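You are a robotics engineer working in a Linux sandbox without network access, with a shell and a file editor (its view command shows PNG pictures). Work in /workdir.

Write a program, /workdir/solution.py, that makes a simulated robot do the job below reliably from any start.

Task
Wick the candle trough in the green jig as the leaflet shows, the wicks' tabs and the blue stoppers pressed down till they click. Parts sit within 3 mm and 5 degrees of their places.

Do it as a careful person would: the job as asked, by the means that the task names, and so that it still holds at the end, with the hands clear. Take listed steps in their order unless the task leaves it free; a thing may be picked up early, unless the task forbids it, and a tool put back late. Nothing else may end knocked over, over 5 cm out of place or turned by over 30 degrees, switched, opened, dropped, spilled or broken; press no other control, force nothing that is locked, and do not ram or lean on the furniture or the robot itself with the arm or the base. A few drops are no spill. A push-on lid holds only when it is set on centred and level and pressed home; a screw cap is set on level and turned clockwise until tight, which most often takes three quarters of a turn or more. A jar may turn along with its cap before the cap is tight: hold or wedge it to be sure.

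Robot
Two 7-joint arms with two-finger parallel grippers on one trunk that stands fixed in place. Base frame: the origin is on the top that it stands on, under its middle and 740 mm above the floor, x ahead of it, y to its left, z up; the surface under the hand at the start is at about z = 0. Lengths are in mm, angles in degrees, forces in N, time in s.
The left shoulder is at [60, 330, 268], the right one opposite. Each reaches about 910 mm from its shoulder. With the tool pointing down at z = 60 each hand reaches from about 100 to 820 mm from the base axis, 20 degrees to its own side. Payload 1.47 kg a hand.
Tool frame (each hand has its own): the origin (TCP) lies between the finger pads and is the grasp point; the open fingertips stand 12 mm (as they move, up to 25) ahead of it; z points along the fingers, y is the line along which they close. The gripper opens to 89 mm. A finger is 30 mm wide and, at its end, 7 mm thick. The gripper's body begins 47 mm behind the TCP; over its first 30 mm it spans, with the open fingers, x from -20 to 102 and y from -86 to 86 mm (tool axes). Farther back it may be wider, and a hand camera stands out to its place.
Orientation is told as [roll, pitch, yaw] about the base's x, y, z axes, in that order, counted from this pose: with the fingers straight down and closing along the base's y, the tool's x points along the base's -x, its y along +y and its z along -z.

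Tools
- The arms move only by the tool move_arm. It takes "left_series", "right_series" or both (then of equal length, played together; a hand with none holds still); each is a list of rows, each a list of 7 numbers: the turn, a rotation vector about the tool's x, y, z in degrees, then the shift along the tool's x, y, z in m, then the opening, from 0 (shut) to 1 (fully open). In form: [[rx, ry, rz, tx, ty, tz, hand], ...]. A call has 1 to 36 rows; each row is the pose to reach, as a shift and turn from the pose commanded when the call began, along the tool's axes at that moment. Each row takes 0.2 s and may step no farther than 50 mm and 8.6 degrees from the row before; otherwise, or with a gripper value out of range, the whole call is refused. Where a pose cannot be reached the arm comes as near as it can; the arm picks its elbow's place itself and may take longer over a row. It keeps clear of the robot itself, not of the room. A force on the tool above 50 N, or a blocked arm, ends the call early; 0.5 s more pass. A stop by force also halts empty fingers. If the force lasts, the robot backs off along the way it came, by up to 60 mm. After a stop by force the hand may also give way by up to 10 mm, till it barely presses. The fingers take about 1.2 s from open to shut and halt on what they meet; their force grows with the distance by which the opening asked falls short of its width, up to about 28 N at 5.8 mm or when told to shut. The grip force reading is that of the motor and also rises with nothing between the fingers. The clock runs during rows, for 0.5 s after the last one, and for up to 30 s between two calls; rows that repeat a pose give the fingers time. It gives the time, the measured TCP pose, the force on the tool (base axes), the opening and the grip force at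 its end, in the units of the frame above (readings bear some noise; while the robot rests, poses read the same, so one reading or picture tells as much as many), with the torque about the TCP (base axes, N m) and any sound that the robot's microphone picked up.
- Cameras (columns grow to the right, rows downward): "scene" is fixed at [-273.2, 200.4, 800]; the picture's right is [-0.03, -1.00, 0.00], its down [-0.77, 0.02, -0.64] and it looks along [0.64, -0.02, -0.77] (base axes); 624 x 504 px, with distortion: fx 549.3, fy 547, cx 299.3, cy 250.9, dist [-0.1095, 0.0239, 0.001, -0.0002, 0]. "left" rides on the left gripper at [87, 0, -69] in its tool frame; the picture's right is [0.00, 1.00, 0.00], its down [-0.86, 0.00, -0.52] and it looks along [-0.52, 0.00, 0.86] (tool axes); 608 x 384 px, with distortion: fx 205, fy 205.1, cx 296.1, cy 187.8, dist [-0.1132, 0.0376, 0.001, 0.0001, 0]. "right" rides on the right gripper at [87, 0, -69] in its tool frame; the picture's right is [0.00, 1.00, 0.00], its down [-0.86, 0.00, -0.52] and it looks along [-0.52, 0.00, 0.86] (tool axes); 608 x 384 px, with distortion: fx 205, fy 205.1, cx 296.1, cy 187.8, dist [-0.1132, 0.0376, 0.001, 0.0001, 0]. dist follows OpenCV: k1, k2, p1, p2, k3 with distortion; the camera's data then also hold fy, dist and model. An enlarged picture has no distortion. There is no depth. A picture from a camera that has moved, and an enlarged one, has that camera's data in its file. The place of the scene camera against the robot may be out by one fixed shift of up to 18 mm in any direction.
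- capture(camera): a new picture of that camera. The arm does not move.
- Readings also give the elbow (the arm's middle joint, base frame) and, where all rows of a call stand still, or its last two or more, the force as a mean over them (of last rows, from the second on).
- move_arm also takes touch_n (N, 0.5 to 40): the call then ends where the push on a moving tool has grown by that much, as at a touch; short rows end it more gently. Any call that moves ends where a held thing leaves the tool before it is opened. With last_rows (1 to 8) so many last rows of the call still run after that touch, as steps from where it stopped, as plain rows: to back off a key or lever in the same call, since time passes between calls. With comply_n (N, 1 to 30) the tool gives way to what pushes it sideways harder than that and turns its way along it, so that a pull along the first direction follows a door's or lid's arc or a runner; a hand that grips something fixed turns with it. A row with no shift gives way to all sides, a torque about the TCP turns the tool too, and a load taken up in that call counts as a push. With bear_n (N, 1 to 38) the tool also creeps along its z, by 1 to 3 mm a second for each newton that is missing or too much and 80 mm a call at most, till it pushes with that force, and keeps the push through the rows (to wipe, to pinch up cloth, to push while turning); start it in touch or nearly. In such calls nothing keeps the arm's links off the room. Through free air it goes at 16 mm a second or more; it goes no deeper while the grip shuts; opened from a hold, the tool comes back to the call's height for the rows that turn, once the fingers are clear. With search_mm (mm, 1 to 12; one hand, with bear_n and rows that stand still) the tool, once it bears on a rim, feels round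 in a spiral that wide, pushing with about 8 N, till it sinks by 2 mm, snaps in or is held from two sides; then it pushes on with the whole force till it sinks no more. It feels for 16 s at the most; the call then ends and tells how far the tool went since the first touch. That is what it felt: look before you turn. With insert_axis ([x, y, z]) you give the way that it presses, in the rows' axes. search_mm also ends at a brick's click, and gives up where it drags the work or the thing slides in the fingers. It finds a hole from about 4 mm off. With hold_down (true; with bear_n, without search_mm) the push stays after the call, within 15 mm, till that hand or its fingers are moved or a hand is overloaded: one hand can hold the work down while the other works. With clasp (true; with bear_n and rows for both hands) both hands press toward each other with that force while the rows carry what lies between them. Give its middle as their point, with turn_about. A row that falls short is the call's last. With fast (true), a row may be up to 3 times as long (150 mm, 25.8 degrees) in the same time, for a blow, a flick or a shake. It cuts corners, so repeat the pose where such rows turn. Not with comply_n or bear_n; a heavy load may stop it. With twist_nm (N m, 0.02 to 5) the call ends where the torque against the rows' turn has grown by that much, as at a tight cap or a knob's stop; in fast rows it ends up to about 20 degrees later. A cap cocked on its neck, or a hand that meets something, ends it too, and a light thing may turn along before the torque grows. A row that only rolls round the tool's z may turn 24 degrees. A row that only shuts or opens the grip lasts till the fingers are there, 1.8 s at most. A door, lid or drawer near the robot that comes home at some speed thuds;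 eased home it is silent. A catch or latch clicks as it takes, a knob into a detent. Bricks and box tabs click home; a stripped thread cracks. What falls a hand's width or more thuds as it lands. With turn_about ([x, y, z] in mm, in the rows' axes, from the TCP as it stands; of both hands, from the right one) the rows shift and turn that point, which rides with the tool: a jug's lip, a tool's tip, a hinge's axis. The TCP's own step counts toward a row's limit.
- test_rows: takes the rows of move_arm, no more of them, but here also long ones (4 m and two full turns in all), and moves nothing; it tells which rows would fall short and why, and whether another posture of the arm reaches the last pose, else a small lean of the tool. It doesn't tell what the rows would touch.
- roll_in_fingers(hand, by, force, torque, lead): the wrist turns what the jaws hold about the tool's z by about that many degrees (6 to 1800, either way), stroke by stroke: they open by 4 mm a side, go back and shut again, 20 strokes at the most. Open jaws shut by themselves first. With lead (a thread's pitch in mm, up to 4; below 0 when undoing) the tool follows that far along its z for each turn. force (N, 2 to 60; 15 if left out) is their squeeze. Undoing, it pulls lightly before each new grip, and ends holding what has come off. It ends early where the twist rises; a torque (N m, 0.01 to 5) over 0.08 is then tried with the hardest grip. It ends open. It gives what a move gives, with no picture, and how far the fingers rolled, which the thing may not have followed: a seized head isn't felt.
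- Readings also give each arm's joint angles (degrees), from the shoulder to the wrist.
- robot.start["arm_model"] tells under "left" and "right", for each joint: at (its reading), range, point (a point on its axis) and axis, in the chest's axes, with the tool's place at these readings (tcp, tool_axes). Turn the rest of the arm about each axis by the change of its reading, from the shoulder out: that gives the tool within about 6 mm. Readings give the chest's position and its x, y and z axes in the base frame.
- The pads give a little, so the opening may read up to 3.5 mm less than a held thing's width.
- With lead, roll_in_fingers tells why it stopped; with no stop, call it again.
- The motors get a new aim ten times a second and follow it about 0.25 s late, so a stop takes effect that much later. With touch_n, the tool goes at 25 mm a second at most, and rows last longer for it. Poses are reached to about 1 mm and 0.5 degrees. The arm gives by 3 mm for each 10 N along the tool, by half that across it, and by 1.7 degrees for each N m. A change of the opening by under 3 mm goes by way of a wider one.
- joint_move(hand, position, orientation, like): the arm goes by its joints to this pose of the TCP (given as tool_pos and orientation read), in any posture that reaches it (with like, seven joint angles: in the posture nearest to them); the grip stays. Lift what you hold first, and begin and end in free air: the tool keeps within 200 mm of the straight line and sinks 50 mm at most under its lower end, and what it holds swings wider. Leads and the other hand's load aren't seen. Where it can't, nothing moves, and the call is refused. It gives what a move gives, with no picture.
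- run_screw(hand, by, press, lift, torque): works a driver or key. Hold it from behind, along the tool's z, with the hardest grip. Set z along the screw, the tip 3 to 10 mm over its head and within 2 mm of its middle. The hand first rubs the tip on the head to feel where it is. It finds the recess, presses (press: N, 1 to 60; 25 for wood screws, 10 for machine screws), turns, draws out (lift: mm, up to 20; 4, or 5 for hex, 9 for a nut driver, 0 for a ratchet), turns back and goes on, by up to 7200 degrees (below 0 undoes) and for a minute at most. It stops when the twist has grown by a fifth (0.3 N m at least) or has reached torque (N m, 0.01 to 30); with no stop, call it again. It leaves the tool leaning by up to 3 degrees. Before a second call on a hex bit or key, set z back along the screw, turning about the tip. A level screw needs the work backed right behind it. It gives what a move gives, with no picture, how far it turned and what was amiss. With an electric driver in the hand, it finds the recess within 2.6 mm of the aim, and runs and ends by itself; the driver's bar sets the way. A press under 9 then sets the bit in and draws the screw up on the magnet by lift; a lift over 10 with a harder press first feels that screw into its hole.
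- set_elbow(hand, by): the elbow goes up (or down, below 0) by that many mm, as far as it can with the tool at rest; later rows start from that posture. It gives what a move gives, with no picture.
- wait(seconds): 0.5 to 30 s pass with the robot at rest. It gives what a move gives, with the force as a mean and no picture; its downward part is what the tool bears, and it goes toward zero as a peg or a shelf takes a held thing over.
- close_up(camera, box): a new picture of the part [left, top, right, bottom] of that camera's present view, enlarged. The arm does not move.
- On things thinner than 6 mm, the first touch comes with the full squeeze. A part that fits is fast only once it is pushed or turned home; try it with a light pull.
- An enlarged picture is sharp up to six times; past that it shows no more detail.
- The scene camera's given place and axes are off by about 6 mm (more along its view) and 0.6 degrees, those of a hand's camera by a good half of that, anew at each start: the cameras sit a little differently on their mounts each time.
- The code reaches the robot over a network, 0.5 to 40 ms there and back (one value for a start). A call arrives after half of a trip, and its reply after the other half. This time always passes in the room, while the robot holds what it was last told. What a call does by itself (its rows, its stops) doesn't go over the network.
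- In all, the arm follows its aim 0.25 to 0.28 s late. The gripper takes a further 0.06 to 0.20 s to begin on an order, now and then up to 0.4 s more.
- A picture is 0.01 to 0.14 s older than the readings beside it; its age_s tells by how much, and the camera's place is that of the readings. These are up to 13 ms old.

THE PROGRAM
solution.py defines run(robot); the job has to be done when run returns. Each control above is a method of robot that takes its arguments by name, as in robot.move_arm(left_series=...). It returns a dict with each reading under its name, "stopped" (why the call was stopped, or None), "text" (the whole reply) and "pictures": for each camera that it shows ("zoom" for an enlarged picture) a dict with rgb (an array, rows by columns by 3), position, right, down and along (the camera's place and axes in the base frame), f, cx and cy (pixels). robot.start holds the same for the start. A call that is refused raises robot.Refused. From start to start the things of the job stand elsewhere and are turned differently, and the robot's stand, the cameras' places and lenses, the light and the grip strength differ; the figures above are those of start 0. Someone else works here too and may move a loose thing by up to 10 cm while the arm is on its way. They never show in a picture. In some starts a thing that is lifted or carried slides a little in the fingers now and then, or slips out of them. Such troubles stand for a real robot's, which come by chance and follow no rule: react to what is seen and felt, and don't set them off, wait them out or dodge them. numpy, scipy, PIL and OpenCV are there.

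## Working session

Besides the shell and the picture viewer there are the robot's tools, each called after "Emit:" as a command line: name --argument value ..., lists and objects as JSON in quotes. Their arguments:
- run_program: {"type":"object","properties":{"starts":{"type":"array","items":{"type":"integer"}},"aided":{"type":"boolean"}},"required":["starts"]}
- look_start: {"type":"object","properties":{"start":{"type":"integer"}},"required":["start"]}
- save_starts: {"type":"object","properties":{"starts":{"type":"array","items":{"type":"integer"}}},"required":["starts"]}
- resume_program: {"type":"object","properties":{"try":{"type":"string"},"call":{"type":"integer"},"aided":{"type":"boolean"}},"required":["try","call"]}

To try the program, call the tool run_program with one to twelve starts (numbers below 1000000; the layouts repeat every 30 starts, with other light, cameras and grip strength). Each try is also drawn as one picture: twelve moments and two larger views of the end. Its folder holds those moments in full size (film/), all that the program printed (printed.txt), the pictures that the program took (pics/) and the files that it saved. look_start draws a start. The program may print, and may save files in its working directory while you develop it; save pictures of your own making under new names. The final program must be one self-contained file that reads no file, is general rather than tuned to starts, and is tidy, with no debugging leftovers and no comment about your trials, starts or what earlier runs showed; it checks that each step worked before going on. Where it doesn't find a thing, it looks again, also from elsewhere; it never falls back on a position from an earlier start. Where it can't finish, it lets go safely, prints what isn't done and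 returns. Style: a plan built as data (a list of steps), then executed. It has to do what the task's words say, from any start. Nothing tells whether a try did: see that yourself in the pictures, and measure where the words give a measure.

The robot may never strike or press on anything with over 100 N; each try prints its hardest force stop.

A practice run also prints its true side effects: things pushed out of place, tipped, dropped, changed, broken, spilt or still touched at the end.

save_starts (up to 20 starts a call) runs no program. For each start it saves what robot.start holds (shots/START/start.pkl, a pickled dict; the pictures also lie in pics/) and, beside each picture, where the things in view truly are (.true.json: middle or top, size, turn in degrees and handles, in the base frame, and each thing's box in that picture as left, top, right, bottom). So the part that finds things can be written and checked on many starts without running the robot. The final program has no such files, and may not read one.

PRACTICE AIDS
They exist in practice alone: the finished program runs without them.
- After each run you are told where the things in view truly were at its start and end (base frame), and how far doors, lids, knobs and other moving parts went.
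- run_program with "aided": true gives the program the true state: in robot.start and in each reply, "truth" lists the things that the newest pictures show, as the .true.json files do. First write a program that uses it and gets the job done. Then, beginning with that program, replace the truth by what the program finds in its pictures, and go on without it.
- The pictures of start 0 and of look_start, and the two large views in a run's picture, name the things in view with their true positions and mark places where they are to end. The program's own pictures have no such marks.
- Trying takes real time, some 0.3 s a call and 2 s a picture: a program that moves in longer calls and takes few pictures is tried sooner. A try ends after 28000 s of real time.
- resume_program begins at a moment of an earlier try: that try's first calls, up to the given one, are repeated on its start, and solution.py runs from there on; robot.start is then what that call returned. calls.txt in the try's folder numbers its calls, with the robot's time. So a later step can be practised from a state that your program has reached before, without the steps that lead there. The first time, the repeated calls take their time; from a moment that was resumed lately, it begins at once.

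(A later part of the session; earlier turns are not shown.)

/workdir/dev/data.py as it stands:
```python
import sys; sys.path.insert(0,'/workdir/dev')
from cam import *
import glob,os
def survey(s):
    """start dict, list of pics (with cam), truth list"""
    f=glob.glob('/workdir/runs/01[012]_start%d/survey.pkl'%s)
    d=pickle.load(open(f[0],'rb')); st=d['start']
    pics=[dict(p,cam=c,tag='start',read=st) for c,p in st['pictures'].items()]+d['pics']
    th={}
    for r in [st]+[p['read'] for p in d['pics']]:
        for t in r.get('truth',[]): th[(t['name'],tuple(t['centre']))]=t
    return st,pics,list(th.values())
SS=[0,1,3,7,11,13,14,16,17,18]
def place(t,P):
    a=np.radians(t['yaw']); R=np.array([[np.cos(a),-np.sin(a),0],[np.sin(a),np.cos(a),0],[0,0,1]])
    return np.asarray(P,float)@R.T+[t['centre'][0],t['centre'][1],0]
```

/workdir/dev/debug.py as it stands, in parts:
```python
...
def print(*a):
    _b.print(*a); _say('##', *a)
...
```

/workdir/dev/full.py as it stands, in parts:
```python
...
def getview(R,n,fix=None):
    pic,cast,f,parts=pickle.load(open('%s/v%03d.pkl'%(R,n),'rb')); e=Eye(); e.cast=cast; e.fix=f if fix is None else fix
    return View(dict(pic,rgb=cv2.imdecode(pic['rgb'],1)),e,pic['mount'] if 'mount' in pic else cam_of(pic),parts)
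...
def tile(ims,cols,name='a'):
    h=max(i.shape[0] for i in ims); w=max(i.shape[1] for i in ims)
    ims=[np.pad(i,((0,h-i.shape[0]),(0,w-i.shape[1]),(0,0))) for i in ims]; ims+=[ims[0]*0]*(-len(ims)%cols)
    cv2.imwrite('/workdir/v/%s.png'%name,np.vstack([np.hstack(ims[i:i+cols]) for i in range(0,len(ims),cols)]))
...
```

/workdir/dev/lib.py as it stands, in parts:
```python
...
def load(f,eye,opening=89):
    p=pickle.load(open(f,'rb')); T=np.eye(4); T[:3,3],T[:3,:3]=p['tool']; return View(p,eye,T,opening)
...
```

```bash
cd /workdir && cat parts/pa_seat.py dev/debug.py dev/full.py dev/resume.py dev/ed.py
```

```text
# ---------------------------------------------------------------- seating a part

NUDGES = ((0, 0), (0, 0), (1.2, 0), (-1.2, 0), (0, 1), (0, -1))  # along the tool's x and y


def approach(hand, goal, height, step=25.0):
    """Sinks to that height over goal and settles there; false if something is in the way."""
    if hand.glide(raised(goal, height), step, touch=8):
        return False
    hand.settle(raised(goal, height))
    return True


def press(hand, goal, force):
    """Pushes towards goal and past it, bit by bit, till something clicks or takes that force; true if it clicked."""
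    sounds, felt = hand.cell.sounds, hand.force[2]
    before = len(sounds)
    for height in np.arange(hand.aim[2, 3] - goal[2, 3] - 1.5, -12, -1.5):
        hand.glide(raised(goal, height), 1, give=True)
        if "snap" in sounds[before:] or hand.force[2] - felt > force:
            break
    return "snap" in sounds[before:]


def press_on(cell, hand, point, opening):
    """Comes straight down on a point with the fingertips; returns whether it clicked and how high they stopped."""
    hand.grip(opening)
    ways = list(itertools.product(yaw_of(hand.aim @ FINGERS_DOWN) + np.arange(0, 360, 30), TILTS))
    goals = [flat(*point, yaw) @ pose(turn=(0, tilt, 0)) @ FINGERS_DOWN @ flat(z=-fingertip(opening))
             for yaw, tilt in ways]
    hover = CLEAR + 12 - point[2]
    goal = goals[hand.reach([track(goal, hover, 14) for goal in goals], [1.2 * abs(tilt) for _, tilt in ways])]
    before = len(cell.sounds)
    hand.glide(raised(goal, 8), 2, touch=4)
    clicked = "snap" in cell.sounds[before:] or press(hand, goal, 14)
    height = hand.tool[2, 3] - goal[2, 3]
    hand.rise(goal[2, 3] + hover, 2)
    return clicked, height


def let_go(hand):
    thing, hand.load = hand.load, None
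    thing.place, thing.state = hand.tool @ thing.in_hand, "seated"
    hand.grip(thing.kind.release)


def set_down(hand, goal, gates):
    """Lowers the held part through each gate till it bears, centres it and lets it go; false if it is blocked."""
    step = 25
    for gate in gates:
        if not approach(hand, goal, gate + 2, step):
            return False
        step = 2
    hand.glide(raised(goal, -6), 1, touch=8)
    gap = hand.tool[2, 3] - goal[2, 3]
    if gap > 4.5:
        return False
    hand.glide(raised(goal, gap + 1), give=True)
    hand.settle(raised(goal, gap + 1))
    let_go(hand)
    return True


def snap_in(hand, goal, gates):
    """Presses the held wick's tab into its ring and lets it go; false if it does not click."""
    before = len(hand.cell.sounds)
    if approach(hand, goal, gates[0] + 2):
        press(hand, goal, 10)
    if "snap" in hand.cell.sounds[before:]:
        let_go(hand)
    return hand.load is None


def thread_on(hand, goal, gates):
    """Brings the wick's tip just into the held stopper and lets that slide down: a firm hand would lever the tab out."""
    if not approach(hand, goal, gates[0] + 1, 4):
        return False
    for _ in range(6):
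        if hand.tool[2, 3] - goal[2, 3] > gates[0] - 1.2:
            hand.glide(raised(hand.aim, -0.8))
    let_go(hand)
    return True


def seat_part(cell, hand, step, seat):
    """Carries the held part over its seat and puts it in; a stopper is lined up with the tip of its wick."""
    thing = hand.load
    tracks = set_tracks(thing, seat, thing.in_hand)
    seat = seat @ flat(yaw=spins(thing.kind)[hand.reach(tracks, balls=hand_balls(thing.kind.release))])
    hover = hand.aim[2, 3]
    for nudge in NUDGES:
        view, target = check_hold(hand), seat
        if thing.name == "stopper":
            rise = WICK_TOP - BAR_TOP
            tip, match = fit(SHAPES["tip"], raised(seat, rise), [view], (2, 2, 0, 0, 0, 0), 2.5, thing.bodies())
            target = raised(tip, -rise) if match > 0.45 else seat
        goal = target @ inv(thing.in_hand)
        goal = flat(*moved(flat(yaw=yaw_of(goal)), (*nudge, 0))) @ goal
        done = step.insert(hand, goal, [gate - seat[2, 3] for gate in step.gates])
        hand.rise(hover, 2 if thing.name == "bar" else 25)
        if done:
            thing.place = target
            return
    raise Trouble(f"the {thing.name} does not go in")


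def press_stopper(cell, hand, thing):
    """Presses a stopper home, with a finger on each side of its wick."""
    clicked, height = press_on(cell, hand, thing.place[:3, 3] + 13 * UP, 9)
    if not clicked:
        raise Trouble("the stopper did not click")


def mend_wicks(cell, hand, near):
    """Presses the wicks in again, the nearest first, if a tab was heard to pop out of its ring."""
    for wick in sorted(cell.all("wick", "seated"), key=lambda wick: apart(wick.place, near)):
        if "pop" in cell.sounds and press_on(cell, hand, wick.place[:3, 3] + WICK_LENGTH * UP, 0)[0]:
            cell.sounds.remove("pop")
    if "pop" in cell.sounds:
        raise Trouble("a wick's tab is out of its ring")


def inspect(cell, hand, things):
    """Looks at the jig from both sides; returns those of the seated things that are not seen at their places."""
    jig, views, amiss = cell.one("jig"), [], []
    for turn in (60, 240):
        yaws = yaw_of(jig.place) + turn + np.array([0, 30, 60, -25, 85])
        if cell.visit(hand, jig.place[:3, 3] + 60 * UP, 240, yaws, (0, -12, 15)):
            views.append(hand.look(moved(jig.place, box((-130, 130), (-45, 45), (0, 110)))))
    for thing in things:
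        hiding = {"trough": [moved(jig.place, part) for part in POSTS + GUIDES] + cell.hiding("bar"),
                  "bar": cell.hiding("stopper")}.get(thing.name, [])
        shape, place = thing.shape, thing.place
        if thing.name == "wick":
            shape, place = SHAPES["tip"], raised(place, WICK_LENGTH)
        seen, match = fit(shape, place, views, (2, 2, 2, 1, 1, 1), 4, hiding)
        _say("## check", thing.name, (inv(place) @ seen)[:3, 3], "q%.2f" % match)
    return amiss


Step = namedtuple("Step", "part base x z gates insert")
PLAN = [
    Step("trough", "jig", 0, PLATE_TOP, (68, 22), set_down),
    *(Step("wick", "trough", x, RING_FLOOR - PLATE_TOP, (21.5,), snap_in) for x in SEATS),
    Step("bar", "jig", 0, POCKET_FLOOR, (WICK_TOP, 68), set_down),
    *(Step("stopper", "trough", x, BAR_TOP - PLATE_TOP, (WICK_TOP + 5,), thread_on) for x in SEATS),
]


def carry_out(cell, step):
    """Does one step of the plan; after a mishap it finds the part again and has another go."""
    thing, barred = cell.all(step.part, "lost", "held", "loose")[0], {}
    seat = cell.one(step.base).place @ flat(step.x, 0, step.z)
    for attempt in range(6):
        _mark(cell, step)
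        try:
            if thing.state == "lost":
                search(cell, cell.active, thing)
            if thing.state == "loose":
                hand, tilt = choose(cell, thing, seat, barred)
                _say("## STEP", step.part, hand.side, tilt)
                barred[hand.side, tilt] = barred.get((hand.side, tilt), 0) + 15
                cell.use(hand)
                pick(cell, hand, thing, tilt)
            hand = cell.active
            if thing.state == "held":
                seat_part(cell, hand, step, cell.one(step.base).place @ flat(step.x, 0, step.z))
            if thing.name == "stopper":
                press_stopper(cell, hand, thing)
            mend_wicks(cell, hand, seat)
            if step.insert is set_down:
                inspect(cell, hand, [thing])
            return
        except Trouble as trouble:
            print(f"{trouble}; trying again")
            hand = cell.active
            if not hand.load:
                hand.grip(thing.kind.opening)
            hand.rise(200)
    raise Trouble(f"the {step.part} could not be put in")


def run(robot):
    cell = Cell(robot)
    cell.survey()
    for step in PLAN:
        carry_out(cell, step)
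    inspect(cell, cell.active, [thing for thing in cell.things if thing.state == "seated"])


# ======== development wrapper (not part of the solution)
import time as _time, pickle as _pickle, traceback as _tb, builtins as _b
np.set_printoptions(suppress=True, precision=2, linewidth=200)
_log = open('log.txt', 'w'); _T0 = _time.time(); _N = [0, 0]; _TRUTH = [[]]
def _say(*a):
    _b.print('%4.0f' % (_time.time() - _T0), *a, file=_log, flush=True)
def print(*a):
    _b.print(*a); _say('##', *a)
def _show(T): return '%s y%.1f l%.1f' % (T[:3, 3], yaw_of(T), lean_of(T))
def _draw(view, shape, place, hiding=()):
    im = np.ascontiguousarray(np.clip(view.rgb, 0, 255).astype('u1')[:, :, ::-1])
    pts, nrm, found, st = find_edges(view, place, shape, view.sight(hiding), 0.6, False)
    if len(pts):
        px = view.project(moved(place, pts))[0]; e = abs(((px - found) * nrm).sum(1))
        for a, s, x in zip(px, st, e): cv2.circle(im, tuple((a * 16).astype(int).tolist()), 10, (0, 255, 0) if s > .2 and x < 1.5 else (0, 0, 255), -1, 16, 4)
    return im
_fit = fit
def fit(shape, guess, views, play=FLAT, reach=12.0, hiding=(), pivot=None, calibrate=False):
    place, match = _fit(shape, guess, views, play, reach, hiding, pivot, calibrate)
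    name = ([k for k, v in SHAPES.items() if v is shape or v[0] is shape[0] or v[-1] is shape[0]] or ['other'])[0]
    _N[1] += 1
    _pickle.dump(dict(name=name, shape=shape, guess=guess, views=[v.number for v in views], play=play, reach=reach, hiding=hiding, pivot=pivot, place=place, fix=[v.eye.fix for v in views]), open('f%03d.pkl' % _N[1], 'wb'))
    for k, v in enumerate(views[:6]): cv2.imwrite('f%03d_%d.jpg' % (_N[1], k), _draw(v, shape, place, hiding), [1, 88])
    ref = inv(pivot) if pivot is not None else np.eye(4)
    _say('  fit%03d' % _N[1], name, 'q%.2f' % match, _show(ref @ place), 'd', (ref @ place - ref @ guess)[:3, 3], ('CAL %s %s' % (views[0].eye.fix[:3, 3], turn_of(views[0].eye.fix)) if calibrate else ''))
    if play is SLIDING: print('slid?', name, (ref @ place - ref @ guess)[:3, 3], 'q%.2f' % match)
    return place, match
_vinit = View.__init__
def _view_init(self, picture, eye, mount, robot_parts=()):
    _vinit(self, picture, eye, mount, robot_parts)
    _N[0] += 1; self.number = _N[0]
    _pickle.dump((dict(picture, mount=mount, rgb=cv2.imencode('.png', picture['rgb'])[1]), eye.cast, eye.fix, [np.asarray(p, 'f4') for p in robot_parts]), open('v%03d.pkl' % _N[0], 'wb'))
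View.__init__ = _view_init
class _Spy:
    def __init__(s, robot): s._r = robot; s.start = robot.start; s.Refused = robot.Refused; s.n = 0
    def __getattr__(s, name):
        def call(**kw):
            s.n += 1
            try: r = getattr(s._r, name)(**kw)
            except s.Refused as e:
                _say(s.n, name, 'REFUSED', e); raise
            if 'truth' in r: _TRUTH[0] = r['truth']
            if 'pop' in r['text']: print('POP at call', s.n)
            if name in ('move_arm', 'joint_move'):
                h = kw.get('hand') or ('left' if 'left_series' in kw else 'right')
                extra = [l for l in r['text'].split('\n') if not l.startswith(('left_', 'right_', 'chest', 'time_s', 'left joints', 'right joints', 'stopped'))]
                _say(s.n, name[:5], h[0], 't%.0f' % r['time_s'], r[h + '_tool_pos'], np.round(r[h + '_orientation']).astype(int), 'F', r[h + '_force'], 'w', r[h + '_gripper_width'],
                     ('q %s dq %.0f' % (np.round(r[h + '_joint angles']).astype(int), abs(np.array(kw['like']) - r[h + '_joint angles']).max()) if 'like' in kw else 'n%d' % len(kw[h + '_series'])),
                     'touch %s' % kw['touch_n'] if 'touch_n' in kw else '', 'STOP ' + r['stopped'][:40] if r['stopped'] else '', ' '.join(extra)[:150])
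            elif name == 'test_rows' and 'fall short' in ' '.join(r): _say(s.n, name, r['text'][:300])
            return r
        return call
def _mark(cell, step):
    things = [dict(vars(t), holder=cell.things.index(t.holder) if t.holder else None, kind=None, shape=None) for t in cell.things]
    hands = [dict(aim=h.aim, opening=h.opening, load=cell.things.index(h.load) if h.load else None, eye=vars(h.eye)) for h in cell.hands]
    snap = dict(things=things, hands=hands, walls=cell.walls, bench=cell.bench, half=cell.half, sounds=cell.sounds, step=PLAN.index(step),
                active=cell.hands.index(cell.active) if cell.active else None, truth=_TRUTH[0],
                start=cell.robot.start)
    _pickle.dump(snap, open('s%03d.pkl' % cell.robot.n, 'wb'))
def _restore(robot, snap):
    now, robot.start = robot.start, snap['start']; cell = Cell(robot)
    cell.walls, cell.bench, cell.half, cell.sounds = snap['walls'], snap['bench'], snap['half'], snap['sounds']
    cell.things = [Thing(t['name'], t['place']) for t in snap['things']]
    for t, d in zip(cell.things, snap['things']):
        vars(t).update({k: v for k, v in d.items() if k not in ('kind', 'shape')}, holder=None if d['holder'] is None else cell.things[d['holder']])
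    for h, d in zip(cell.hands, snap['hands']):
        h.aim, h.opening, h.load = d['aim'], d['opening'], None if d['load'] is None else cell.things[d['load']]; vars(h.eye).update(d['eye']); h.note(now)
    cell.active = None if snap['active'] is None else cell.hands[snap['active']]
    return cell
_look_round = look_round
def look_round(cell, hand, middle, span):
    views = _look_round(cell, hand, middle, span); seen = {}
    _pickle.dump(dict(views=[v.number for v in views], middle=middle, span=span, truth=_TRUTH[0], things=[(t.name, t.place, t.state) for t in cell.things]), open('h%03d.pkl' % cell.robot.n, 'wb'))
    _say('## look_round h%03d' % cell.robot.n, middle, span, len(views))
    return views
_RESUME = None
_run = run
def run(robot):
    spy = _Spy(robot)
    try:
        if _RESUME:
            import base64, zlib
            spy.n, snap = _RESUME[0], _pickle.loads(zlib.decompress(base64.b64decode(_RESUME[1])))
            _go_on(_restore(spy, snap), snap['step'])
        else: _run(spy)
    except Exception:
        print(_tb.format_exc()[-500:])
    print('real time %.0f' % (_time.time() - _T0))
def _go_on(cell, k):
    for step in PLAN[k:]: carry_out(cell, step)
import sys,time,pickle,glob,os
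sys.path.insert(0,'/workdir/dev')
import data as _data
exec(''.join(open(f).read() for f in sorted(glob.glob('/workdir/parts/p*.py'))))
np.set_printoptions(suppress=True,precision=2,linewidth=190)
def show(T): return '%s yaw %.2f lean %.2f'%(T[:3,3],yaw_of(T),lean_of(T))
class Fake:
    Refused=KeyError
    def __init__(s,start): s.start=start
_C=pickle.load(open('/workdir/dev/coarse.pkl','rb'))
def mkcell(s):
    st,pics,T=_data.survey(s); B,half,out=_C[s]; get=lambda n:[o[2] for o in out if o[0]==n][0]
    cell=Cell(Fake(st)); cell.bench,cell.half=B,half
    def tr(n,z=0):
        c=[flat(*t['centre'][:2],z,t['yaw']) for t in T if t['name']==n]
        if c: return c[0]
        if n.endswith('holder'):
            P=np.array([t['centre'][:2] for t in T if t['name']==('trough wick' if n[0]=='w' else 'wick stopper')]); return min([o[2] for o in out if o[0]=='holder'],key=lambda H:norm(H[:2,3]-P.mean(0)))
        return raised(get(n.split()[-1]),z)
    L=tr('leaflet'); L0=get('leaflet')
    if L[:3,1]@L0[:3,1]<0: L=L@flat(yaw=180)
    cell.things=[Thing('leaflet',L),Thing('jig',get('jig')),Thing('trough',tr('candle trough')),Thing('bar',tr('centring bar',12))]
    for name,h in(('wick',6),('stopper',14)):
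        H=Thing(name+' holder',tr(name+' holder')); cell.things+=[H]+[Thing(name,H.place@flat(x,0,h),H) for x in SLOTS]
    fw=L[:3,1]; ax=np.argmax(abs(fw@B[:3,:2])); sg=np.sign(fw@B[:3,ax]); n=B[:3,ax]*sg; l=np.cross(UP,n)
    for d,h in((n,half[ax]),(l,half[1-ax])): cell.walls.append(solid(flat(*(B[:3,3]+d*(h+500))[:2],yaw=np.degrees(np.arctan2(d[1],d[0]))),(500,3000,3000)))
    return cell
def cam_of(p):
    M=np.eye(4); M[:3]=np.column_stack([p[k] for k in('right','down','along','position')]); return M
def getview(R,n,fix=None):
    pic,cast,f,parts=pickle.load(open('%s/v%03d.pkl'%(R,n),'rb')); e=Eye(); e.cast=cast; e.fix=f if fix is None else fix
    return View(dict(pic,rgb=cv2.imdecode(pic['rgb'],1)),e,pic['mount'] if 'mount' in pic else cam_of(pic),parts)
def getfit(R,n):
    d=pickle.load(open('%s/f%03d.pkl'%(R,n),'rb')); d['V']=[getview(R,k,f) for k,f in zip(d['views'],d['fix'])]; return d
def tile(ims,cols,name='a'):
    h=max(i.shape[0] for i in ims); w=max(i.shape[1] for i in ims)
    ims=[np.pad(i,((0,h-i.shape[0]),(0,w-i.shape[1]),(0,0))) for i in ims]; ims+=[ims[0]*0]*(-len(ims)%cols)
    cv2.imwrite('/workdir/v/%s.png'%name,np.vstack([np.hstack(ims[i:i+cols]) for i in range(0,len(ims),cols)]))
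def survey_views(s):
    st,pics,T=_data.survey(s); cell=Cell(Fake(st)); V=[]
    for tag in('up','pitch'):
        P={p['cam']:p for p in pics if p['tag']==tag}
        for h in cell.hands:
            h.tool=cam_of(P[h.side])@inv(h.mount); h.joints=h.chain.solve(h.tool[None],h.joints[None],30)[0][0]
        V+=[View(P[h.side],h.eye,cam_of(P[h.side]),h.robot_parts()) for h in cell.hands]
    for h in cell.hands: h.eye.tune(np.vstack([v.rgb for v in V if v.eye is h.eye]))
    for v in V: v.classify()
    return cell,V,T
def draw(view, shape, place, hiding=()):
    im = np.ascontiguousarray(np.clip(view.rgb, 0, 255).astype('u1')[:, :, ::-1])
    pts, nrm, found, st = find_edges(view, place, shape, view.sight(hiding), 0.6, False)
    if len(pts):
        px = view.project(moved(place, pts))[0]; e = abs(((px - found) * nrm).sum(1))
        for a, s, x in zip(px, st, e): cv2.circle(im, tuple((a * 16).astype(int).tolist()), 10, (0, 255, 0) if s > .2 and x < 1.5 else (0, 0, 255), -1, 16, 4)
    return im
def refit(R,n,**kw):
    d=getfit(R,n); shape=kw.pop('shape',SHAPES[d['name']] if len(d['shape'])==len(SHAPES.get(d['name'],[])) else d['shape'])
    a=dict(play=d['play'],reach=d['reach'],hiding=d['hiding'],pivot=d['pivot']); a.update(kw); t0=time.time()
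    P,q=fit(shape,d['guess'],d['V'],**a); ref=inv(d['pivot']) if d['pivot'] is not None else np.eye(4)
    print(n,d['name'],'q%.2f'%q,show(ref@P),'d',(ref@P-ref@d['guess'])[:3,3],'%.1fs'%(time.time()-t0))
    return draw(d['V'][0],shape,P,a['hiding'])
def crop(view,shape,place,centre,half=60,k=4,hiding=()):
    im=np.ascontiguousarray(np.clip(view.rgb*1.3,0,255).astype('u1')[:,:,::-1]); p=view.project(np.array([centre],float))[0][0]
    c=cv2.resize(cv2.getRectSubPix(im,(2*half+1,2*half+1),tuple(map(float,p))),None,fx=k,fy=k,interpolation=cv2.INTER_CUBIC)
    pts,nrm,found,st=find_edges(view,place,shape,view.sight(hiding),0.6,False)
    if len(pts):
        for a in view.project(moved(place,pts))[0]: cv2.circle(c,tuple((((a-p+half+.5)*k-.5)*16).astype(int).tolist()),14,(0,255,0),-1,16,4)
    return c
def _mk():
    s=open('/workdir/dev/debug.py').read(); i=s.index('def _restore'); j=s.index('_look_round = '); return s[i:j]
exec(_mk())
def lastq(R,n):
    import re
    q={}
    for l in open(R+'/log.txt'):
        m=re.match(r'\s*\d+ (\d+) joint (\w) .* q \[([^\]]*)\]',l)
        if m and int(m[1])<=n: q[m[2]]=np.array(m[3].split(),float)
    return q
def snapcell(R,n):
    snap=pickle.load(open('%s/s%03d.pkl'%(R,n),'rb')); cell=_restore(Fake(snap['start']),snap)
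    for h in cell.hands:
        q=lastq(R,n).get(h.side[0],h.joints); h.joints=h.chain.solve(h.aim[None],q[None])[0][0]; h.tool=h.aim; h.width=h.opening
    return cell,snap
import sys,pickle,zlib,base64,os,numpy as np
R,n=sys.argv[1],int(sys.argv[2]); snap=pickle.load(open('/workdir/runs/%s/s%03d.pkl'%(R,n),'rb'))
st=snap['start']; st['pictures']={k:dict(v,rgb=v['rgb']*0+100) for k,v in st['pictures'].items()}; st.pop('truth',None)
extra=open(sys.argv[3]).read() if len(sys.argv)>3 else ''
open('/tmp/res.py','w').write('_RESUME=(%d,%r)\n'%(n,base64.b64encode(zlib.compress(pickle.dumps(snap))).decode())+extra)
os.system('/workdir/build.sh /tmp/res.py')
def sub(f,a,b):
    f='/workdir/'+f; s=open(f).read(); assert s.count(a)==1,(f,a,s.count(a)); open(f,'w').write(s.replace(a,b))
def between(f,a,b,new):
    f='/workdir/'+f; s=open(f).read(); i=s.index(a); j=s.index(b,i) if b else len(s); open(f,'w').write(s[:i]+new+s[j:])
```

```bash
cd /workdir && ls runs | tail -30 && ls runs/029_start16 | head -20 && ls runs/029_start16 | grep -E '^(h|s)[0-9]' && grep -h '## check' runs/029_*/log.txt | awk '{$1="";print}' | sort | head -90
```

```text
015_start5
016_start5
017_start5
018_start5
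019_start3
019_start5
020_start3
021_start5
022_start5
023_start5
024_start5
025_start5
026_start5
027_start5
028_start3
028_start4
028_start5
028_start6
029_start0
029_start1
029_start11
029_start12
029_start13
029_start14
029_start16
029_start17
029_start2
029_start7
029_start8
029_start9
calls.txt
f001.pkl
f001_0.jpg
f001_1.jpg
f001_2.jpg
f001_3.jpg
f001_4.jpg
f001_5.jpg
f002.pkl
f002_0.jpg
f003.pkl
f003_0.jpg
f004.pkl
f004_0.jpg
f005.pkl
f005_0.jpg
f006.pkl
f006_0.jpg
f007.pkl
f007_0.jpg
h160.pkl
h174.pkl
s010.pkl
s071.pkl
s106.pkl
s130.pkl
s145.pkl
 ## check bar [ 0.06 -0.24 0.83] q0.97
 ## check bar [ 0.18 -0.01 1.49] q0.96
 ## check bar [ 0.37 -0.16 0.19] q1.00
 ## check bar [ 0.53 -0.32 0.92] q0.99
 ## check bar [-0.01 0.31 1.97] q0.96
 ## check bar [-0.19 0.79 1.22] q0.98
 ## check bar [-0.42 0.14 1.77] q0.96
 ## check bar [-0.5 0.28 1.95] q0.98
 ## check bar [-0.67 0.47 1.52] q0.98
 ## check bar [0.04 0.43 1.35] q0.96
 ## check bar [0.3 0.3 1.6] q0.96
 ## check bar [0.31 0.23 1.96] q0.97
 ## check stopper [ 0.04 -0.19 1.4 ] q0.91
 ## check stopper [ 0.15 -0.35 1.97] q0.93
 ## check stopper [ 0.23 -0.42 0.52] q0.87
 ## check stopper [ 0.24 -0.61 1.35] q0.90
 ## check stopper [ 0.27 -0.82 1.11] q0.83
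 ## check stopper [ 0.6 -0.4 0.62] q0.90
 ## check stopper [ 1.5 -0.2 0.91] q0.92
 ## check stopper [-0.04 0.01 1.36] q0.91
 ## check stopper [-0.09 0.04 1.21] q0.89
 ## check stopper [-0.14 -0.03 0.93] q0.93
 ## check stopper [-0.17 -1.14 1.03] q0.88
 ## check stopper [-0.48 -0.04 1.14] q0.92
 ## check stopper [-0.68 0.11 0.57] q0.95
 ## check stopper [-0.72 0.02 1.08] q0.91
 ## check stopper [0.07 2.01 0.74] q0.90
 ## check trough [ 0.2 -0.37 0.71] q0.94
 ## check trough [ 0.54 -0.28 0.91] q1.00
 ## check trough [ 0.61 0.17 -2.62] q0.97
 ## check trough [ 0.8 0.43 -3.36] q0.96
 ## check trough [ 0.93 0.15 -3.07] q0.96
 ## check trough [ 1.28 0.72 -1.44] q0.99
 ## check trough [ 1.72 0.72 -4.3 ] q1.00
 ## check trough [ 1.8 -0.51 -3.43] q0.98
 ## check trough [-0.24 -1.01 0.56] q0.95
 ## check trough [-0.24 -1.06 1.11] q0.95
 ## check trough [-0.25 -0.81 -1.77] q0.98
 ## check trough [-0.52 0.21 1.7 ] q0.90
 ## check trough [-0.94 -0.27 -1.68] q0.97
 ## check trough [-0.97 -1.43 0.29] q0.89
 ## check trough [0.45 2.06 1.68] q0.99
 ## check wick [ 0.03 -0.28 0.92] q0.86
 ## check wick [ 0.05 -0.33 0.84] q0.70
 ## check wick [ 0.35 -0.37 0.38] q0.96
 ## check wick [ 0.45 -0.54 0.86] q0.91
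 ## check wick [ 0.79 -0.34 1.44] q0.83
 ## check wick [ 0.86 -0.51 0.28] q0.85
 ## check wick [-0.02 -0.35 0.61] q0.80
 ## check wick [-0.18 0.05 0.22] q0.70
 ## check wick [-0.55 0.87 0.18] q1.00
 ## check wick [0.26 0.08 0.38] q0.87
 ## check wick [0.27 0.23 0.56] q0.91
 ## check wick [0.46 0.25 0.62] q0.86
 ## check wick [0.46 0.74 0.06] q1.00
 ## check wick [0.62 0.27 0.38] q0.90
 ## check wick [0.68 0. 0.21] q0.50
```

View /workdir/start0/pics/000_scene.png

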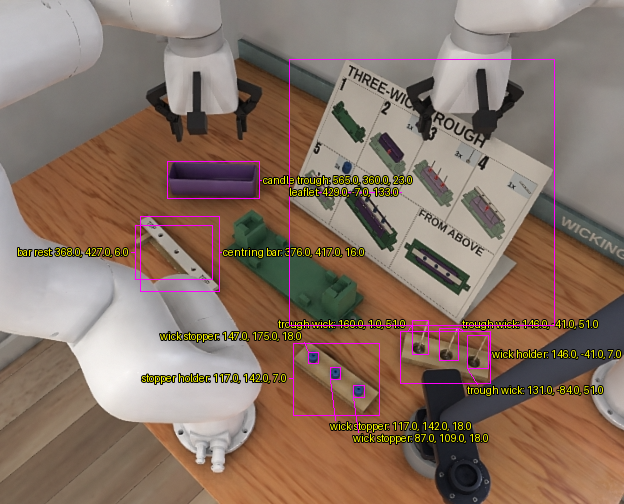

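```bash
cd /workdir && cat > /tmp/a.py <<'E'
exec(open('/workdir/dev/full.py').read())
R='runs/029_start16'
ims=[]
for n in (160,174):
    h=pickle.load(open(R+'/h%03d.pkl'%n,'rb')); print(h['views'],h['middle'],h['span']); print([ (t['name'],t.get('centre'),t.get('size')) for t in h['truth'] if 'wick' in t['name']])
    for k in h['views']:
        v=getview(R,k); ims.append(np.clip(v.rgb,0,255).astype('u1')[:,:,::-1])
tile(ims[:4],2)
E
python /tmp/a.py; grep -n -B6 -A3 'left the fingers' runs/0*/log.txt | cut -c1-220 | head -70
```

```text
[31, 32, 33, 34] [138.14 -96.97   0.  ] 110
[('trough wick', [142.0, -47.0, 15.0], [19.0, 19.0, 90.0]), ('wick stopper', [-5.0, 112.0, 18.0], [15.0, 15.0, 18.0]), ('trough wick', [256.0, 132.0, 62.0], [19.0, 19.0, 90.0]), ('wick stopper', [-38.0, 82.0, 18.0], [15.0, 15.0, 18.0]), ('trough wick', [217.0, 93.0, 62.0], [19.0, 19.0, 90.0]), ('wick stopper', [-72.0, 52.0, 18.0], [15.0, 15.0, 18.0]), ('wick holder', [100.0, -123.0, 7.0], [140.0, 48.0, 14.0])]
[35, 36, 37, 38] [138.14 -96.97   0.  ] 220
[('trough wick', [142.0, -47.0, 15.0], [19.0, 19.0, 90.0]), ('wick stopper', [-5.0, 112.0, 18.0], [15.0, 15.0, 18.0]), ('trough wick', [256.0, 132.0, 62.0], [19.0, 19.0, 90.0]), ('wick stopper', [-38.0, 82.0, 18.0], [15.0, 15.0, 18.0]), ('trough wick', [217.0, 93.0, 62.0], [19.0, 19.0, 90.0]), ('wick stopper', [-72.0, 52.0, 18.0], [15.0, 15.0, 18.0]), ('wick holder', [100.0, -123.0, 7.0], [140.0, 48.0, 14.0])]
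runs/028_start3/log.txt-95- 158   fit019 wick q0.62 [149.98 -16.09   6.  ] y44.2 l0.0 d [-1.23  0.25  0.  ] 
runs/028_start3/log.txt-96- 159 124 move_ l t169 [151.6, -15.3, 95.9] [  0   0 164] F [0.2, 1.0, 0.5] w 23.9 n6 touch 5  
runs/028_start3/log.txt-97- 161   fit020 wick holder q0.99 [150.98 -16.16   0.  ] y44.2 l0.0 d [-0.24  0.18  0.  ] 
runs/028_start3/log.txt-98- 161   fit021 wick q0.68 [149.43 -15.87   6.  ] y44.2 l0.0 d [-1.55  0.29  0.  ] 
runs/028_start3/log.txt-99- 162 127 move_ l t172 [151.6, -15.3, 95.9] [  0   0 164] F [-0.8, 0.6, 0.9] w 2.3 n1   
runs/028_start3/log.txt-100- 163 128 move_ l t174 [152.0, -15.9, 197.2] [  0   0 164] F [0.4, 0.1, 0.4] w 0.2 n8  STOP stopped in row 8 (left hand): the held t 
runs/028_start3/log.txt:101: 163 ## TROUBLE wick 0 the wick left the fingers
runs/028_start3/log.txt-102- 166 ## real time 166
--
runs/028_start5/log.txt-20-  61 40 move_ l t56 [605.6, 387.8, 79.4] [   0    0 -151] F [-0.7, 0.1, -0.3] w 83.7 n7   
runs/028_start5/log.txt-21-  63   fit003 trough q0.83 [605.95 387.87   0.  ] y29.7 l0.0 d [-0.13 -0.04  0.  ] 
runs/028_start5/log.txt-22-  64 43 move_ l t60 [606.1, 387.9, 35.6] [   0    0 -151] F [-0.2, -0.1, 0.5] w 83.7 n6 touch 5  
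runs/028_start5/log.txt-23-  66   fit004 trough q0.90 [605.73 387.93   0.  ] y29.8 l0.0 d [-0.22  0.06  0.  ] 
runs/028_start5/log.txt-24-  68 46 move_ l t64 [606.2, 388.0, 35.7] [   0    0 -150] F [0.0, 0.1, 3.3] w 56.0 n1   
runs/028_start5/log.txt-25-  70 47 move_ l t66 [605.7, 387.8, 132.3] [   0    0 -150] F [0.5, -0.1, -0.1] w 0.0 n8  STOP stopped in row 8 (left hand): the held t 
runs/028_start5/log.txt:26:  70 ## TROUBLE trough 0 the trough left the fingers
runs/028_start5/log.txt-27-  73 ## real time 73
--
runs/029_start11/log.txt-19-  87 39 move_ l t61 [537.3, 310.2, 79.8] [   0    0 -146] F [0.5, 0.0, -0.2] w 84.1 n7   
runs/029_start11/log.txt-20-  90   fit003 trough q0.92 [537.5  310.26   0.  ] y34.1 l0.0 d [ 0.34 -0.08  0.  ] 
runs/029_start11/log.txt-21-  91 42 move_ l t65 [537.2, 310.7, 35.5] [   0    0 -146] F [-0.3, -0.2, 0.0] w 84.1 n6 touch 5  
runs/029_start11/log.txt-22-  93   fit004 trough q0.89 [537.65 310.55   0.  ] y34.1 l0.0 d [0.14 0.28 0.  ] 
runs/029_start11/log.txt-23-  95 45 move_ l t69 [537.4, 310.7, 35.8] [   0    0 -146] F [0.4, 0.9, 1.2] w 56.0 n1   
runs/029_start11/log.txt-24-  96 46 move_ l t71 [537.7, 310.3, 129.1] [   0    0 -146] F [0.3, 0.0, 0.4] w 0.0 n8  STOP stopped in row 7 (left hand): the held t 
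runs/029_start11/log.txt:25:  96 ## the trough left the fingers; trying again
runs/029_start11/log.txt-26-  97 47 move_ l t73 [537.8, 310.2, 130.4] [   0    0 -146] F [-0.3, -0.1, -0.1] w 84.1 n1   
runs/029_start11/log.txt-27-  98 48 move_ l t75 [537.6, 310.5, 201.5] [   0    0 -146] F [-0.4, 0.4, 0.2] w 84.1 n7   
runs/029_start11/log.txt-28-  99 49 joint l t76 [555.0, 320.8, 181.3] [   0  -12 -146] F [0.9, -0.7, -0.9] w 84.1 q [ -4  15   2 105   6  71  30] dq 1   
--
runs/029_start16/log.txt-118- 201 139 move_ l t201 [136.3, -96.6, 96.1] [   0    0 -113] F [0.7, -1.0, 0.5] w 24.2 n6 touch 5  
runs/029_start16/log.txt-119- 203   fit035 wick holder q1.00 [  99.72 -123.39    0.  ] y36.4 l0.0 d [-0.57 -0.23  0.  ] 
runs/029_start16/log.txt-120- 203   fit036 pockets q1.00 [ 100.04 -122.89    0.  ] y36.6 l0.0 d [0.32 0.5  0.  ] 
runs/029_start16/log.txt-121- 204   fit037 wick q0.61 [135.08 -97.81   6.  ] y36.6 l0.0 d [-1.1  -1.73  0.  ] 
runs/029_start16/log.txt-122- 205 142 move_ l t204 [136.4, -96.6, 96.3] [   0    0 -113] F [0.0, -0.4, 0.1] w 2.6 n1   
runs/029_start16/log.txt-123- 206 143 move_ l t206 [137.7, -97.2, 190.7] [   0    0 -113] F [-0.2, -0.4, -0.1] w 0.2 n8  STOP stopped in row 7 (left hand): the held t 
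runs/029_start16/log.txt:124: 206 ## the wick left the fingers; trying again
runs/029_start16/log.txt-125- 207 144 move_ l t207 [137.7, -97.3, 190.8] [   0    0 -113] F [-0.5, 0.1, 0.3] w 23.9 n1   
runs/029_start16/log.txt-126- 208 145 move_ l t209 [137.6, -97.0, 199.1] [   0    0 -113] F [0.0, -0.7, -0.2] w 23.9 n4   
runs/029_start16/log.txt-127- 209 146 joint l t210 [146.7, -79.0, 182.0] [   0  -12 -113] F [-0.7, -0.3, 0.4] w 23.9 q [ 62 -13  13 141  15  43 131] dq 0   
```

View /workdir/v/a.png

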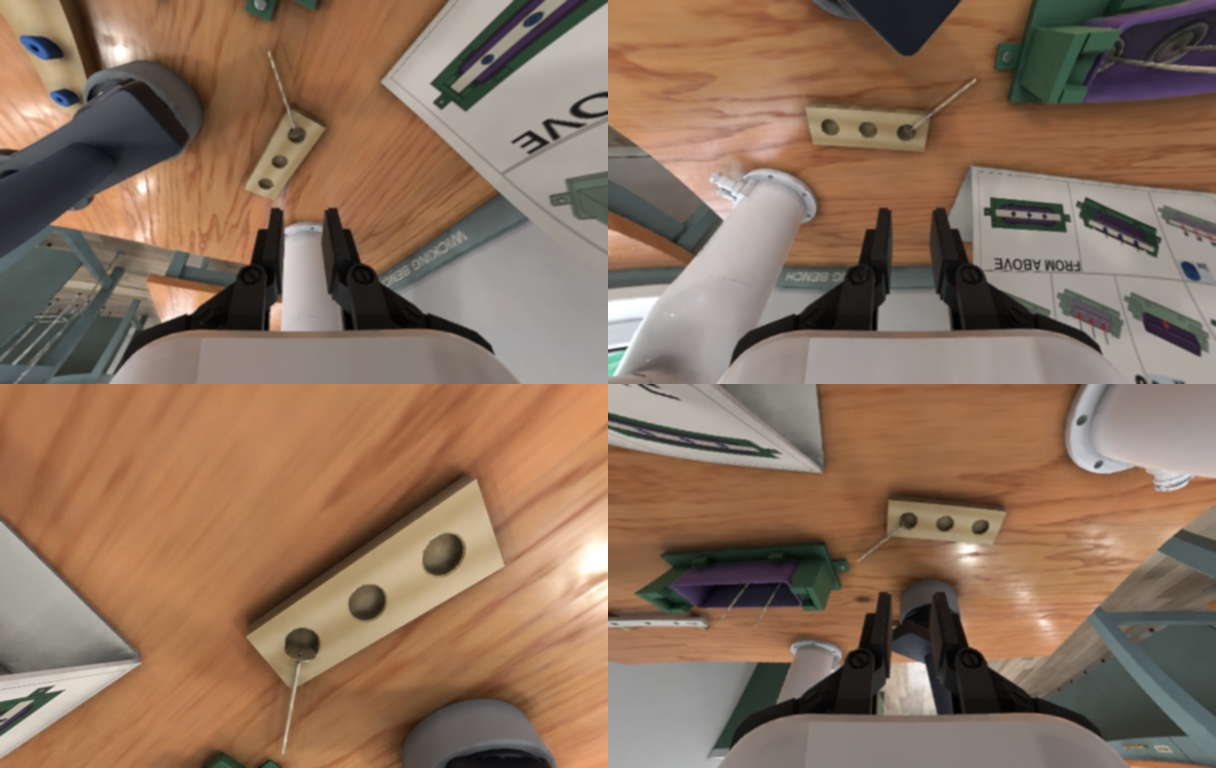

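```bash
cd /workdir && for s in 0 2 7 8 14 11; do echo "== $s"; grep -B3 -A2 -E 'heard.*pop' runs/029_start$s/log.txt | grep -v 'POP at' | cut -c1-170 | sed 's/ \+/ /g' | head -24; done
```

```text
== 0
 321 260 move_ l t336 [289.0, 163.8, 105.6] [ 0 0 15] F [0.3, -1.0, 0.5] w 8.1 n2 
 321 261 move_ l t337 [289.2, 163.6, 105.1] [ 0 0 15] F [0.2, -0.3, 0.6] w 8.1 n2 
 322 262 move_ l t338 [289.2, 164.2, 103.9] [ 0 0 15] F [-0.6, 0.3, 4.3] w 8.1 n2 heard: pop, snap
 325 263 move_ l t344 [289.7, 165.3, 163.6] [ 0 0 15] F [0.3, 0.2, 0.1] w 8.1 n31 
 325 264 move_ l t345 [289.7, 165.3, 163.6] [ 0 0 15] F [0.8, -0.4, -0.1] w 0.0 n1 
== 2
 317 238 move_ r t331 [287.5, 163.8, 139.5] [ 0 0 -135] F [0.1, 0.5, 0.6] w 14.5 n1 
 318 239 move_ r t331 [287.4, 163.7, 138.2] [ 0 0 -135] F [-0.3, 0.1, -0.7] w 14.5 n1 
 319 240 move_ r t332 [287.5, 163.6, 137.0] [ 0 0 -135] F [-0.1, -0.4, -0.3] w 14.5 n1 heard: pop
 320 241 move_ r t333 [287.5, 163.6, 136.8] [ 0 0 -135] F [0.4, 0.3, -0.4] w 24.2 n1 
 320 242 move_ r t335 [287.0, 163.7, 155.4] [ 0 0 -135] F [-0.3, 0.5, -0.1] w 24.2 n5 
--
 420 340 move_ r t469 [366.4, 243.0, 105.0] [ 0 0 135] F [-0.5, 0.6, 1.6] w 7.8 n2 
 422 341 move_ r t470 [366.4, 243.0, 104.2] [ 0 0 135] F [0.4, 1.9, 2.4] w 7.8 n2 heard: snap
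 425 342 move_ r t477 [365.9, 242.1, 164.4] [ 0 0 135] F [-0.2, 0.4, 0.2] w 7.8 n31 heard: pop
 426 343 move_ r t478 [365.9, 242.1, 164.3] [ 0 0 135] F [0.4, 0.2, 0.8] w 0.0 n1 
 427 344 joint r t479 [365.9, 242.1, 164.2] [ 0 0 135] F [-0.1, -0.7, -0.4] w 0.0 q [ 62 39 -1 72 1 69 107] dq 0 
== 7
 518 325 move_ r t492 [146.8, 24.0, 105.6] [ 0 0 165] F [0.0, -0.1, -0.1] w 9.3 n2 
 519 326 move_ r t492 [146.8, 23.9, 105.0] [ 0 0 165] F [0.5, -0.2, 0.8] w 9.3 n2 
 520 327 move_ r t493 [147.0, 24.3, 104.2] [ 0 0 165] F [0.5, -0.8, 3.1] w 9.3 n2 heard: snap, pop
 523 328 move_ r t500 [146.0, 23.7, 165.5] [ 0 0 165] F [-1.0, 0.4, 0.1] w 9.3 n31 
 524 329 move_ r t501 [145.9, 22.7, 165.4] [ 0 0 165] F [1.3, 0.4, -0.1] w 0.0 n1 
== 8
 339 259 move_ r t354 [288.9, 164.3, 107.5] [ 0 0 -165] F [0.4, -1.2, -0.6] w 8.3 n2 
 339 260 move_ r t355 [288.9, 163.4, 105.3] [ 0 0 -165] F [-0.5, 0.2, -0.3] w 8.3 n2 
 340 261 move_ r t356 [289.2, 164.5, 104.9] [ 0 0 -165] F [0.1, -0.6, 1.5] w 8.3 n2 heard: pop
 341 262 move_ r t357 [289.0, 164.7, 103.9] [ 0 0 -165] F [-0.1, 0.0, 2.6] w 8.3 n2 heard: snap
 344 263 move_ r t364 [289.3, 164.6, 164.9] [ 0 0 -165] F [0.3, -0.5, 0.6] w 8.3 n31 
== 14
 330 250 move_ r t342 [289.2, 161.3, 142.1] [ 0 -15 -135] F [-0.1, 0.2, 2.0] w 13.9 n1 
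 331 251 move_ r t343 [288.7, 161.8, 140.2] [ 0 -15 -135] F [-1.4, 1.4, 0.9] w 13.9 n1 
 331 252 move_ r t344 [288.5, 161.3, 140.1] [ 0 -15 -135] F [0.2, -0.5, 0.6] w 24.0 n1 heard: pop
 332 253 move_ r t346 [288.0, 160.9, 158.2] [ 0 -15 -135] F [0.0, 0.7, -0.5] w 24.0 n5 
 332 254 move_ r t347 [288.0, 160.9, 158.1] [ 0 -15 -135] F [1.2, 0.7, 0.3] w 8.3 n1 
== 11
 357 259 move_ l t367 [287.1, 163.8, 140.1] [ 0 0 15] F [-0.9, -0.2, 0.0] w 14.4 n1 
 358 260 move_ l t368 [286.7, 162.7, 140.0] [ 0 0 15] F [0.0, 0.2, -0.2] w 14.4 n1 
 358 261 move_ l t369 [285.7, 163.1, 139.3] [ 0 0 15] F [0.3, 0.2, 1.3] w 14.4 n1 heard: pop
 359 262 move_ l t369 [285.7, 163.1, 139.3] [ 0 0 15] F [-0.5, 0.0, 0.3] w 14.4 n1 
 360 263 move_ l t370 [286.4, 163.2, 138.4] [ 0 0 15] F [2.1, 0.5, 2.1] w 14.4 n1 heard: snap
--
 391 291 move_ l t409 [288.9, 163.7, 131.1] [ 0 0 15] F [-3.5, 0.1, 11.2] w 0.2 n2 
 393 292 move_ l t410 [289.3, 163.4, 131.0] [ 0 0 15] F [-5.3, 0.3, 16.4] w 0.2 n2 
 396 293 move_ l t415 [288.4, 163.9, 163.7] [ 0 0 15] F [0.1, -0.9, 0.0] w 0.2 n21 heard: pop
 397 294 move_ l t416 [288.3, 163.9, 163.5] [ 0 0 15] F [0.5, 0.4, 0.2] w 0.2 n1 
 398 295 joint l t417 [327.8, 203.3, 164.3] [ 0 0 15] F [0.0, -0.5, -0.7] w 0.2 q [ 21 -31 4 156 3 54 -142] dq 0 
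--
 422 321 move_ l t449 [366.8, 241.6, 130.9] [ 0 0 15] F [-3.1, 0.2, 10.7] w 0.2 n2 
 423 322 move_ l t450 [367.0, 241.5, 130.8] [ 0 0 15] F [-3.9, 0.2, 15.0] w 0.2 n2 
 426 323 move_ l t454 [365.1, 242.1, 165.0] [ 0 0 15] F [-0.6, 0.6, 0.0] w 0.2 n21 heard: pop
 426 ## a wick's tab is out of its ring; trying again
 426 324 move_ l t456 [365.1, 242.1, 164.9] [ 0 0 15] F [-0.2, -0.2, -0.7] w 33.9 n1 
```

```bash
cd /workdir && cat dev/t_plan.py dev/t_search.py dev/data.py dev/drop.py; grep -h '##' runs/029_start{1,13,17}/log.txt | cut -c1-200 | head -50
```

```text
import sys,time; sys.path.insert(0,'dev')
from data import survey,SS
import pickle
exec(''.join(open('parts/'+f).read() for f in ('p1_geometry.py','p5_chain.py')))
C=pickle.load(open('dev/coarse.pkl','rb'))
def tool(p,yaw,tilt,z): return flat(p[0],p[1],z,yaw)@pose(turn=(0,tilt,0))@FINGERS_DOWN
for s in SS:
    st,pics,T=survey(s); B,half,out=C[s]; get=lambda n:[o[2] for o in out if o[0]==n][0]
    J=get('jig'); L=get('leaflet')
    sol=[solid(L@pose((0,-96,0),(55,0,0))@flat(0,162,-75),(210,162,75))]
    # walls: back and left end
    fw=L[:3,1]; ax=np.argmax(abs(fw@B[:3,:2])); sg=np.sign(fw@B[:3,ax]); n=B[:3,ax]*sg; l=np.cross(UP,n)
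    for d,h in((n,half[ax]),(l,half[1-ax])): sol.append(solid(flat(*(B[:3,3]+d*(h+500))[:2],yaw=np.degrees(np.arctan2(d[1],d[0]))),(500,3000,3000)))
    ch={h:Chain(st,h) for h in('left','right')}; t0=time.time()
    def best(p,yaws,z,op,lift):
        r={}
        for h,c in ch.items():
            r[h]={}
            for tilt in (0,-15,15,-30,30,-45,45):
                tr=np.array([[raised(tool(p,y,tilt,z),b) for b in (lift,lift/2,0)] for y in yaws])
                cost,q=c.postures(tr,hand_balls(op),sol,c.home); r[h][tilt]=cost.min()
        return r
    def comb(a,b):
        return ' '.join('%s:%s'%(h[0],min(((round(min(a[h][t]+b[h][t],999)+abs(t)),t) for t in a[h]))) for h in ch)
    Y=np.arange(0,360,30); jy=[yaw_of(J),yaw_of(J)+180]; line=[]
    for nm,z,op in(('candle trough',42,80),('centring bar',33,45)):
        t=[t for t in T if t['name']==nm][0]
        line.append(nm[-3:]+' '+comb(best(t['centre'],[t['yaw'],t['yaw']+180],z,op,130),best(J[:3,3],jy,z+30,op,110)))
    for nm,z,z2,op in(('trough wick',100,111,25),('wick stopper',40,92,32)):
        jg=best(min((moved(J,(x,0,0)) for x in(-54,54)),key=norm),Y,z2,op,90)
        t=min([t for t in T if t['name']==nm],key=lambda t:norm(t['centre']))
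        line.append(nm[-4:]+' '+comb(best(t['centre'],Y,z,op,110),jg))
    print(s,' | '.join(line),'%.0fs'%(time.time()-t0),flush=True)
import sys,time; sys.path.insert(0,'dev')
from data import survey,SS
import pickle
exec(''.join(open('parts/'+f).read() for f in ('p1_geometry.py','p2_views.py','p3_search.py')))
res={}
for s in [int(a) for a in sys.argv[1:]] or SS:
    st,pics,T=survey(s); t0=time.time()
    eyes={c:Eye(np.vstack([p['rgb'] for p in pics if p['cam']==c and p['tag']!='start'])) for c in('left','right')}
    V=[View(p,eyes[p['cam']],None,89) for p in pics if p['cam']!='scene' and p['tag']!='start']
    S=Survey(V); B,half=S.bench()
    loc=abs((GRID-B[:2,3])@B[:2,:2]); ins=lambda m:(loc<half-m).all(2)
    (sc,L),=S.find(PATTERNS['leaflet'],ins(70),turns=360)
    S.open=[1-v.cover([moved(L,np.vstack([box((-212,212),(-97,97),(0,)),box((-212,212),(93,),(268,))]))]) for v in V]
    out=[('leaflet',sc,L)]
    for n in('jig','trough','bar','holder'):
        for sc,P in S.find(PATTERNS[n],ins(20),2+(n=='holder')): out.append((n,sc,P))
    line='%d bench %s %s %.0f %.1fs'%(s,B[:2,3].round(),(2*half).round(),yaw_of(B),time.time()-t0)
    for n,sc,P in out:
        c=[t for t in T if n in t['name'] and t['name'] not in('trough wick','bar rest')]
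        if c:
            t=min(c,key=lambda t:norm(t['centre'][:2]-P[:2,3])); e=norm(t['centre'][:2]-P[:2,3]); a=(yaw_of(P)-t['yaw']+90)%180-90
            line+=' | %s %.2f '%(n[:3],sc)+('%.0f/%.0f'%(e,a) if e<60 else 'x')
        else: line+=' | %s %.2f %s %.0f'%(n,sc,P[:2,3],yaw_of(P))
    print(line); res[s]=(B,half,out)
if len(res)>5: pickle.dump(res,open('dev/coarse.pkl','wb'))
import sys; sys.path.insert(0,'/workdir/dev')
from cam import *
import glob,os
def survey(s):
    """start dict, list of pics (with cam), truth list"""
    f=glob.glob('/workdir/runs/01[012]_start%d/survey.pkl'%s)
    d=pickle.load(open(f[0],'rb')); st=d['start']
    pics=[dict(p,cam=c,tag='start',read=st) for c,p in st['pictures'].items()]+d['pics']
    th={}
    for r in [st]+[p['read'] for p in d['pics']]:
        for t in r.get('truth',[]): th[(t['name'],tuple(t['centre']))]=t
    return st,pics,list(th.values())
SS=[0,1,3,7,11,13,14,16,17,18]
def place(t,P):
    a=np.radians(t['yaw']); R=np.array([[np.cos(a),-np.sin(a),0],[np.sin(a),np.cos(a),0],[0,0,1]])
    return np.asarray(P,float)@R.T+[t['centre'][0],t['centre'][1],0]
def run(robot):
    m=M(robot,'right'); m.w=0
    tgt=np.array([327.57+DX,200.19+DY]); p=m.p
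    for k in range(8):
        e=tgt-p[:2]
        if np.linalg.norm(e)<0.3: break
        p=np.array(m.go((*(e*0.7),0),base=True,n=1,hold=0)['right_tool_pos'])
    m.go((0,0,139.64-DEPTH-p[2]),base=True,n=6,hold=3)
    m.go(w=OPEN,n=1,hold=3)
    robot.close_up(camera='right',box=[240,120,360,260])
  58 ## STEP trough right 0
 111 ## slid? trough [ 0.88 -0.01 -6.37] q0.98
 162 ## check trough [-0.24 -1.01  0.56] q0.95
 162 ## STEP wick right 0
 190 ## STEP wick right 0
 211 ## slid? wick [ 1.35 -0.14  6.71] q0.97
 223 ## STEP wick right 0
 265 ## STEP bar left -15
 294 ## the left hand can't get there; trying again
 295 ## STEP bar left 15
 296 ## the left hand can't get there; trying again
 296 ## STEP bar left -15
 297 ## the left hand can't get there; trying again
 299 ## STEP bar left -30
 299 ## the left hand can't get there; trying again
 300 ## STEP bar left 15
 301 ## the left hand can't get there; trying again
 302 ## STEP bar left 30
 302 ## the left hand can't get there; trying again
 303 ## Traceback (most recent call last):
 303 ## real time 303
  49 ## STEP trough right -15
  85 ## the right arm's move was refused: it found no way there; nothing moved; trying again
  86 ##   ~~~~~~~~~^^^^^^^^^^^^
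  86 ## real time 86
  53 ## STEP trough right 0
 127 ## check trough [ 1.72  0.72 -4.3 ] q1.00
 128 ## STEP wick right 0
 146 ## slid? wick [ 1.45 -0.23  3.16] q0.71
 156 ## STEP wick right 0
 183 ## STEP wick right 0
 219 ## STEP bar right 15
 220 ## the right hand can't get there; trying again
 221 ## STEP bar right -15
 221 ## the right hand can't get there; trying again
 222 ## STEP bar right 15
 223 ## the right hand can't get there; trying again
 223 ## STEP bar right -15
 224 ## the right hand can't get there; trying again
 225 ## STEP bar right 15
 225 ## the right hand can't get there; trying again
 226 ## STEP bar right -30
 227 ## the right hand can't get there; trying again
 227 ## Traceback (most recent call last):
 227 ## real time 227
```

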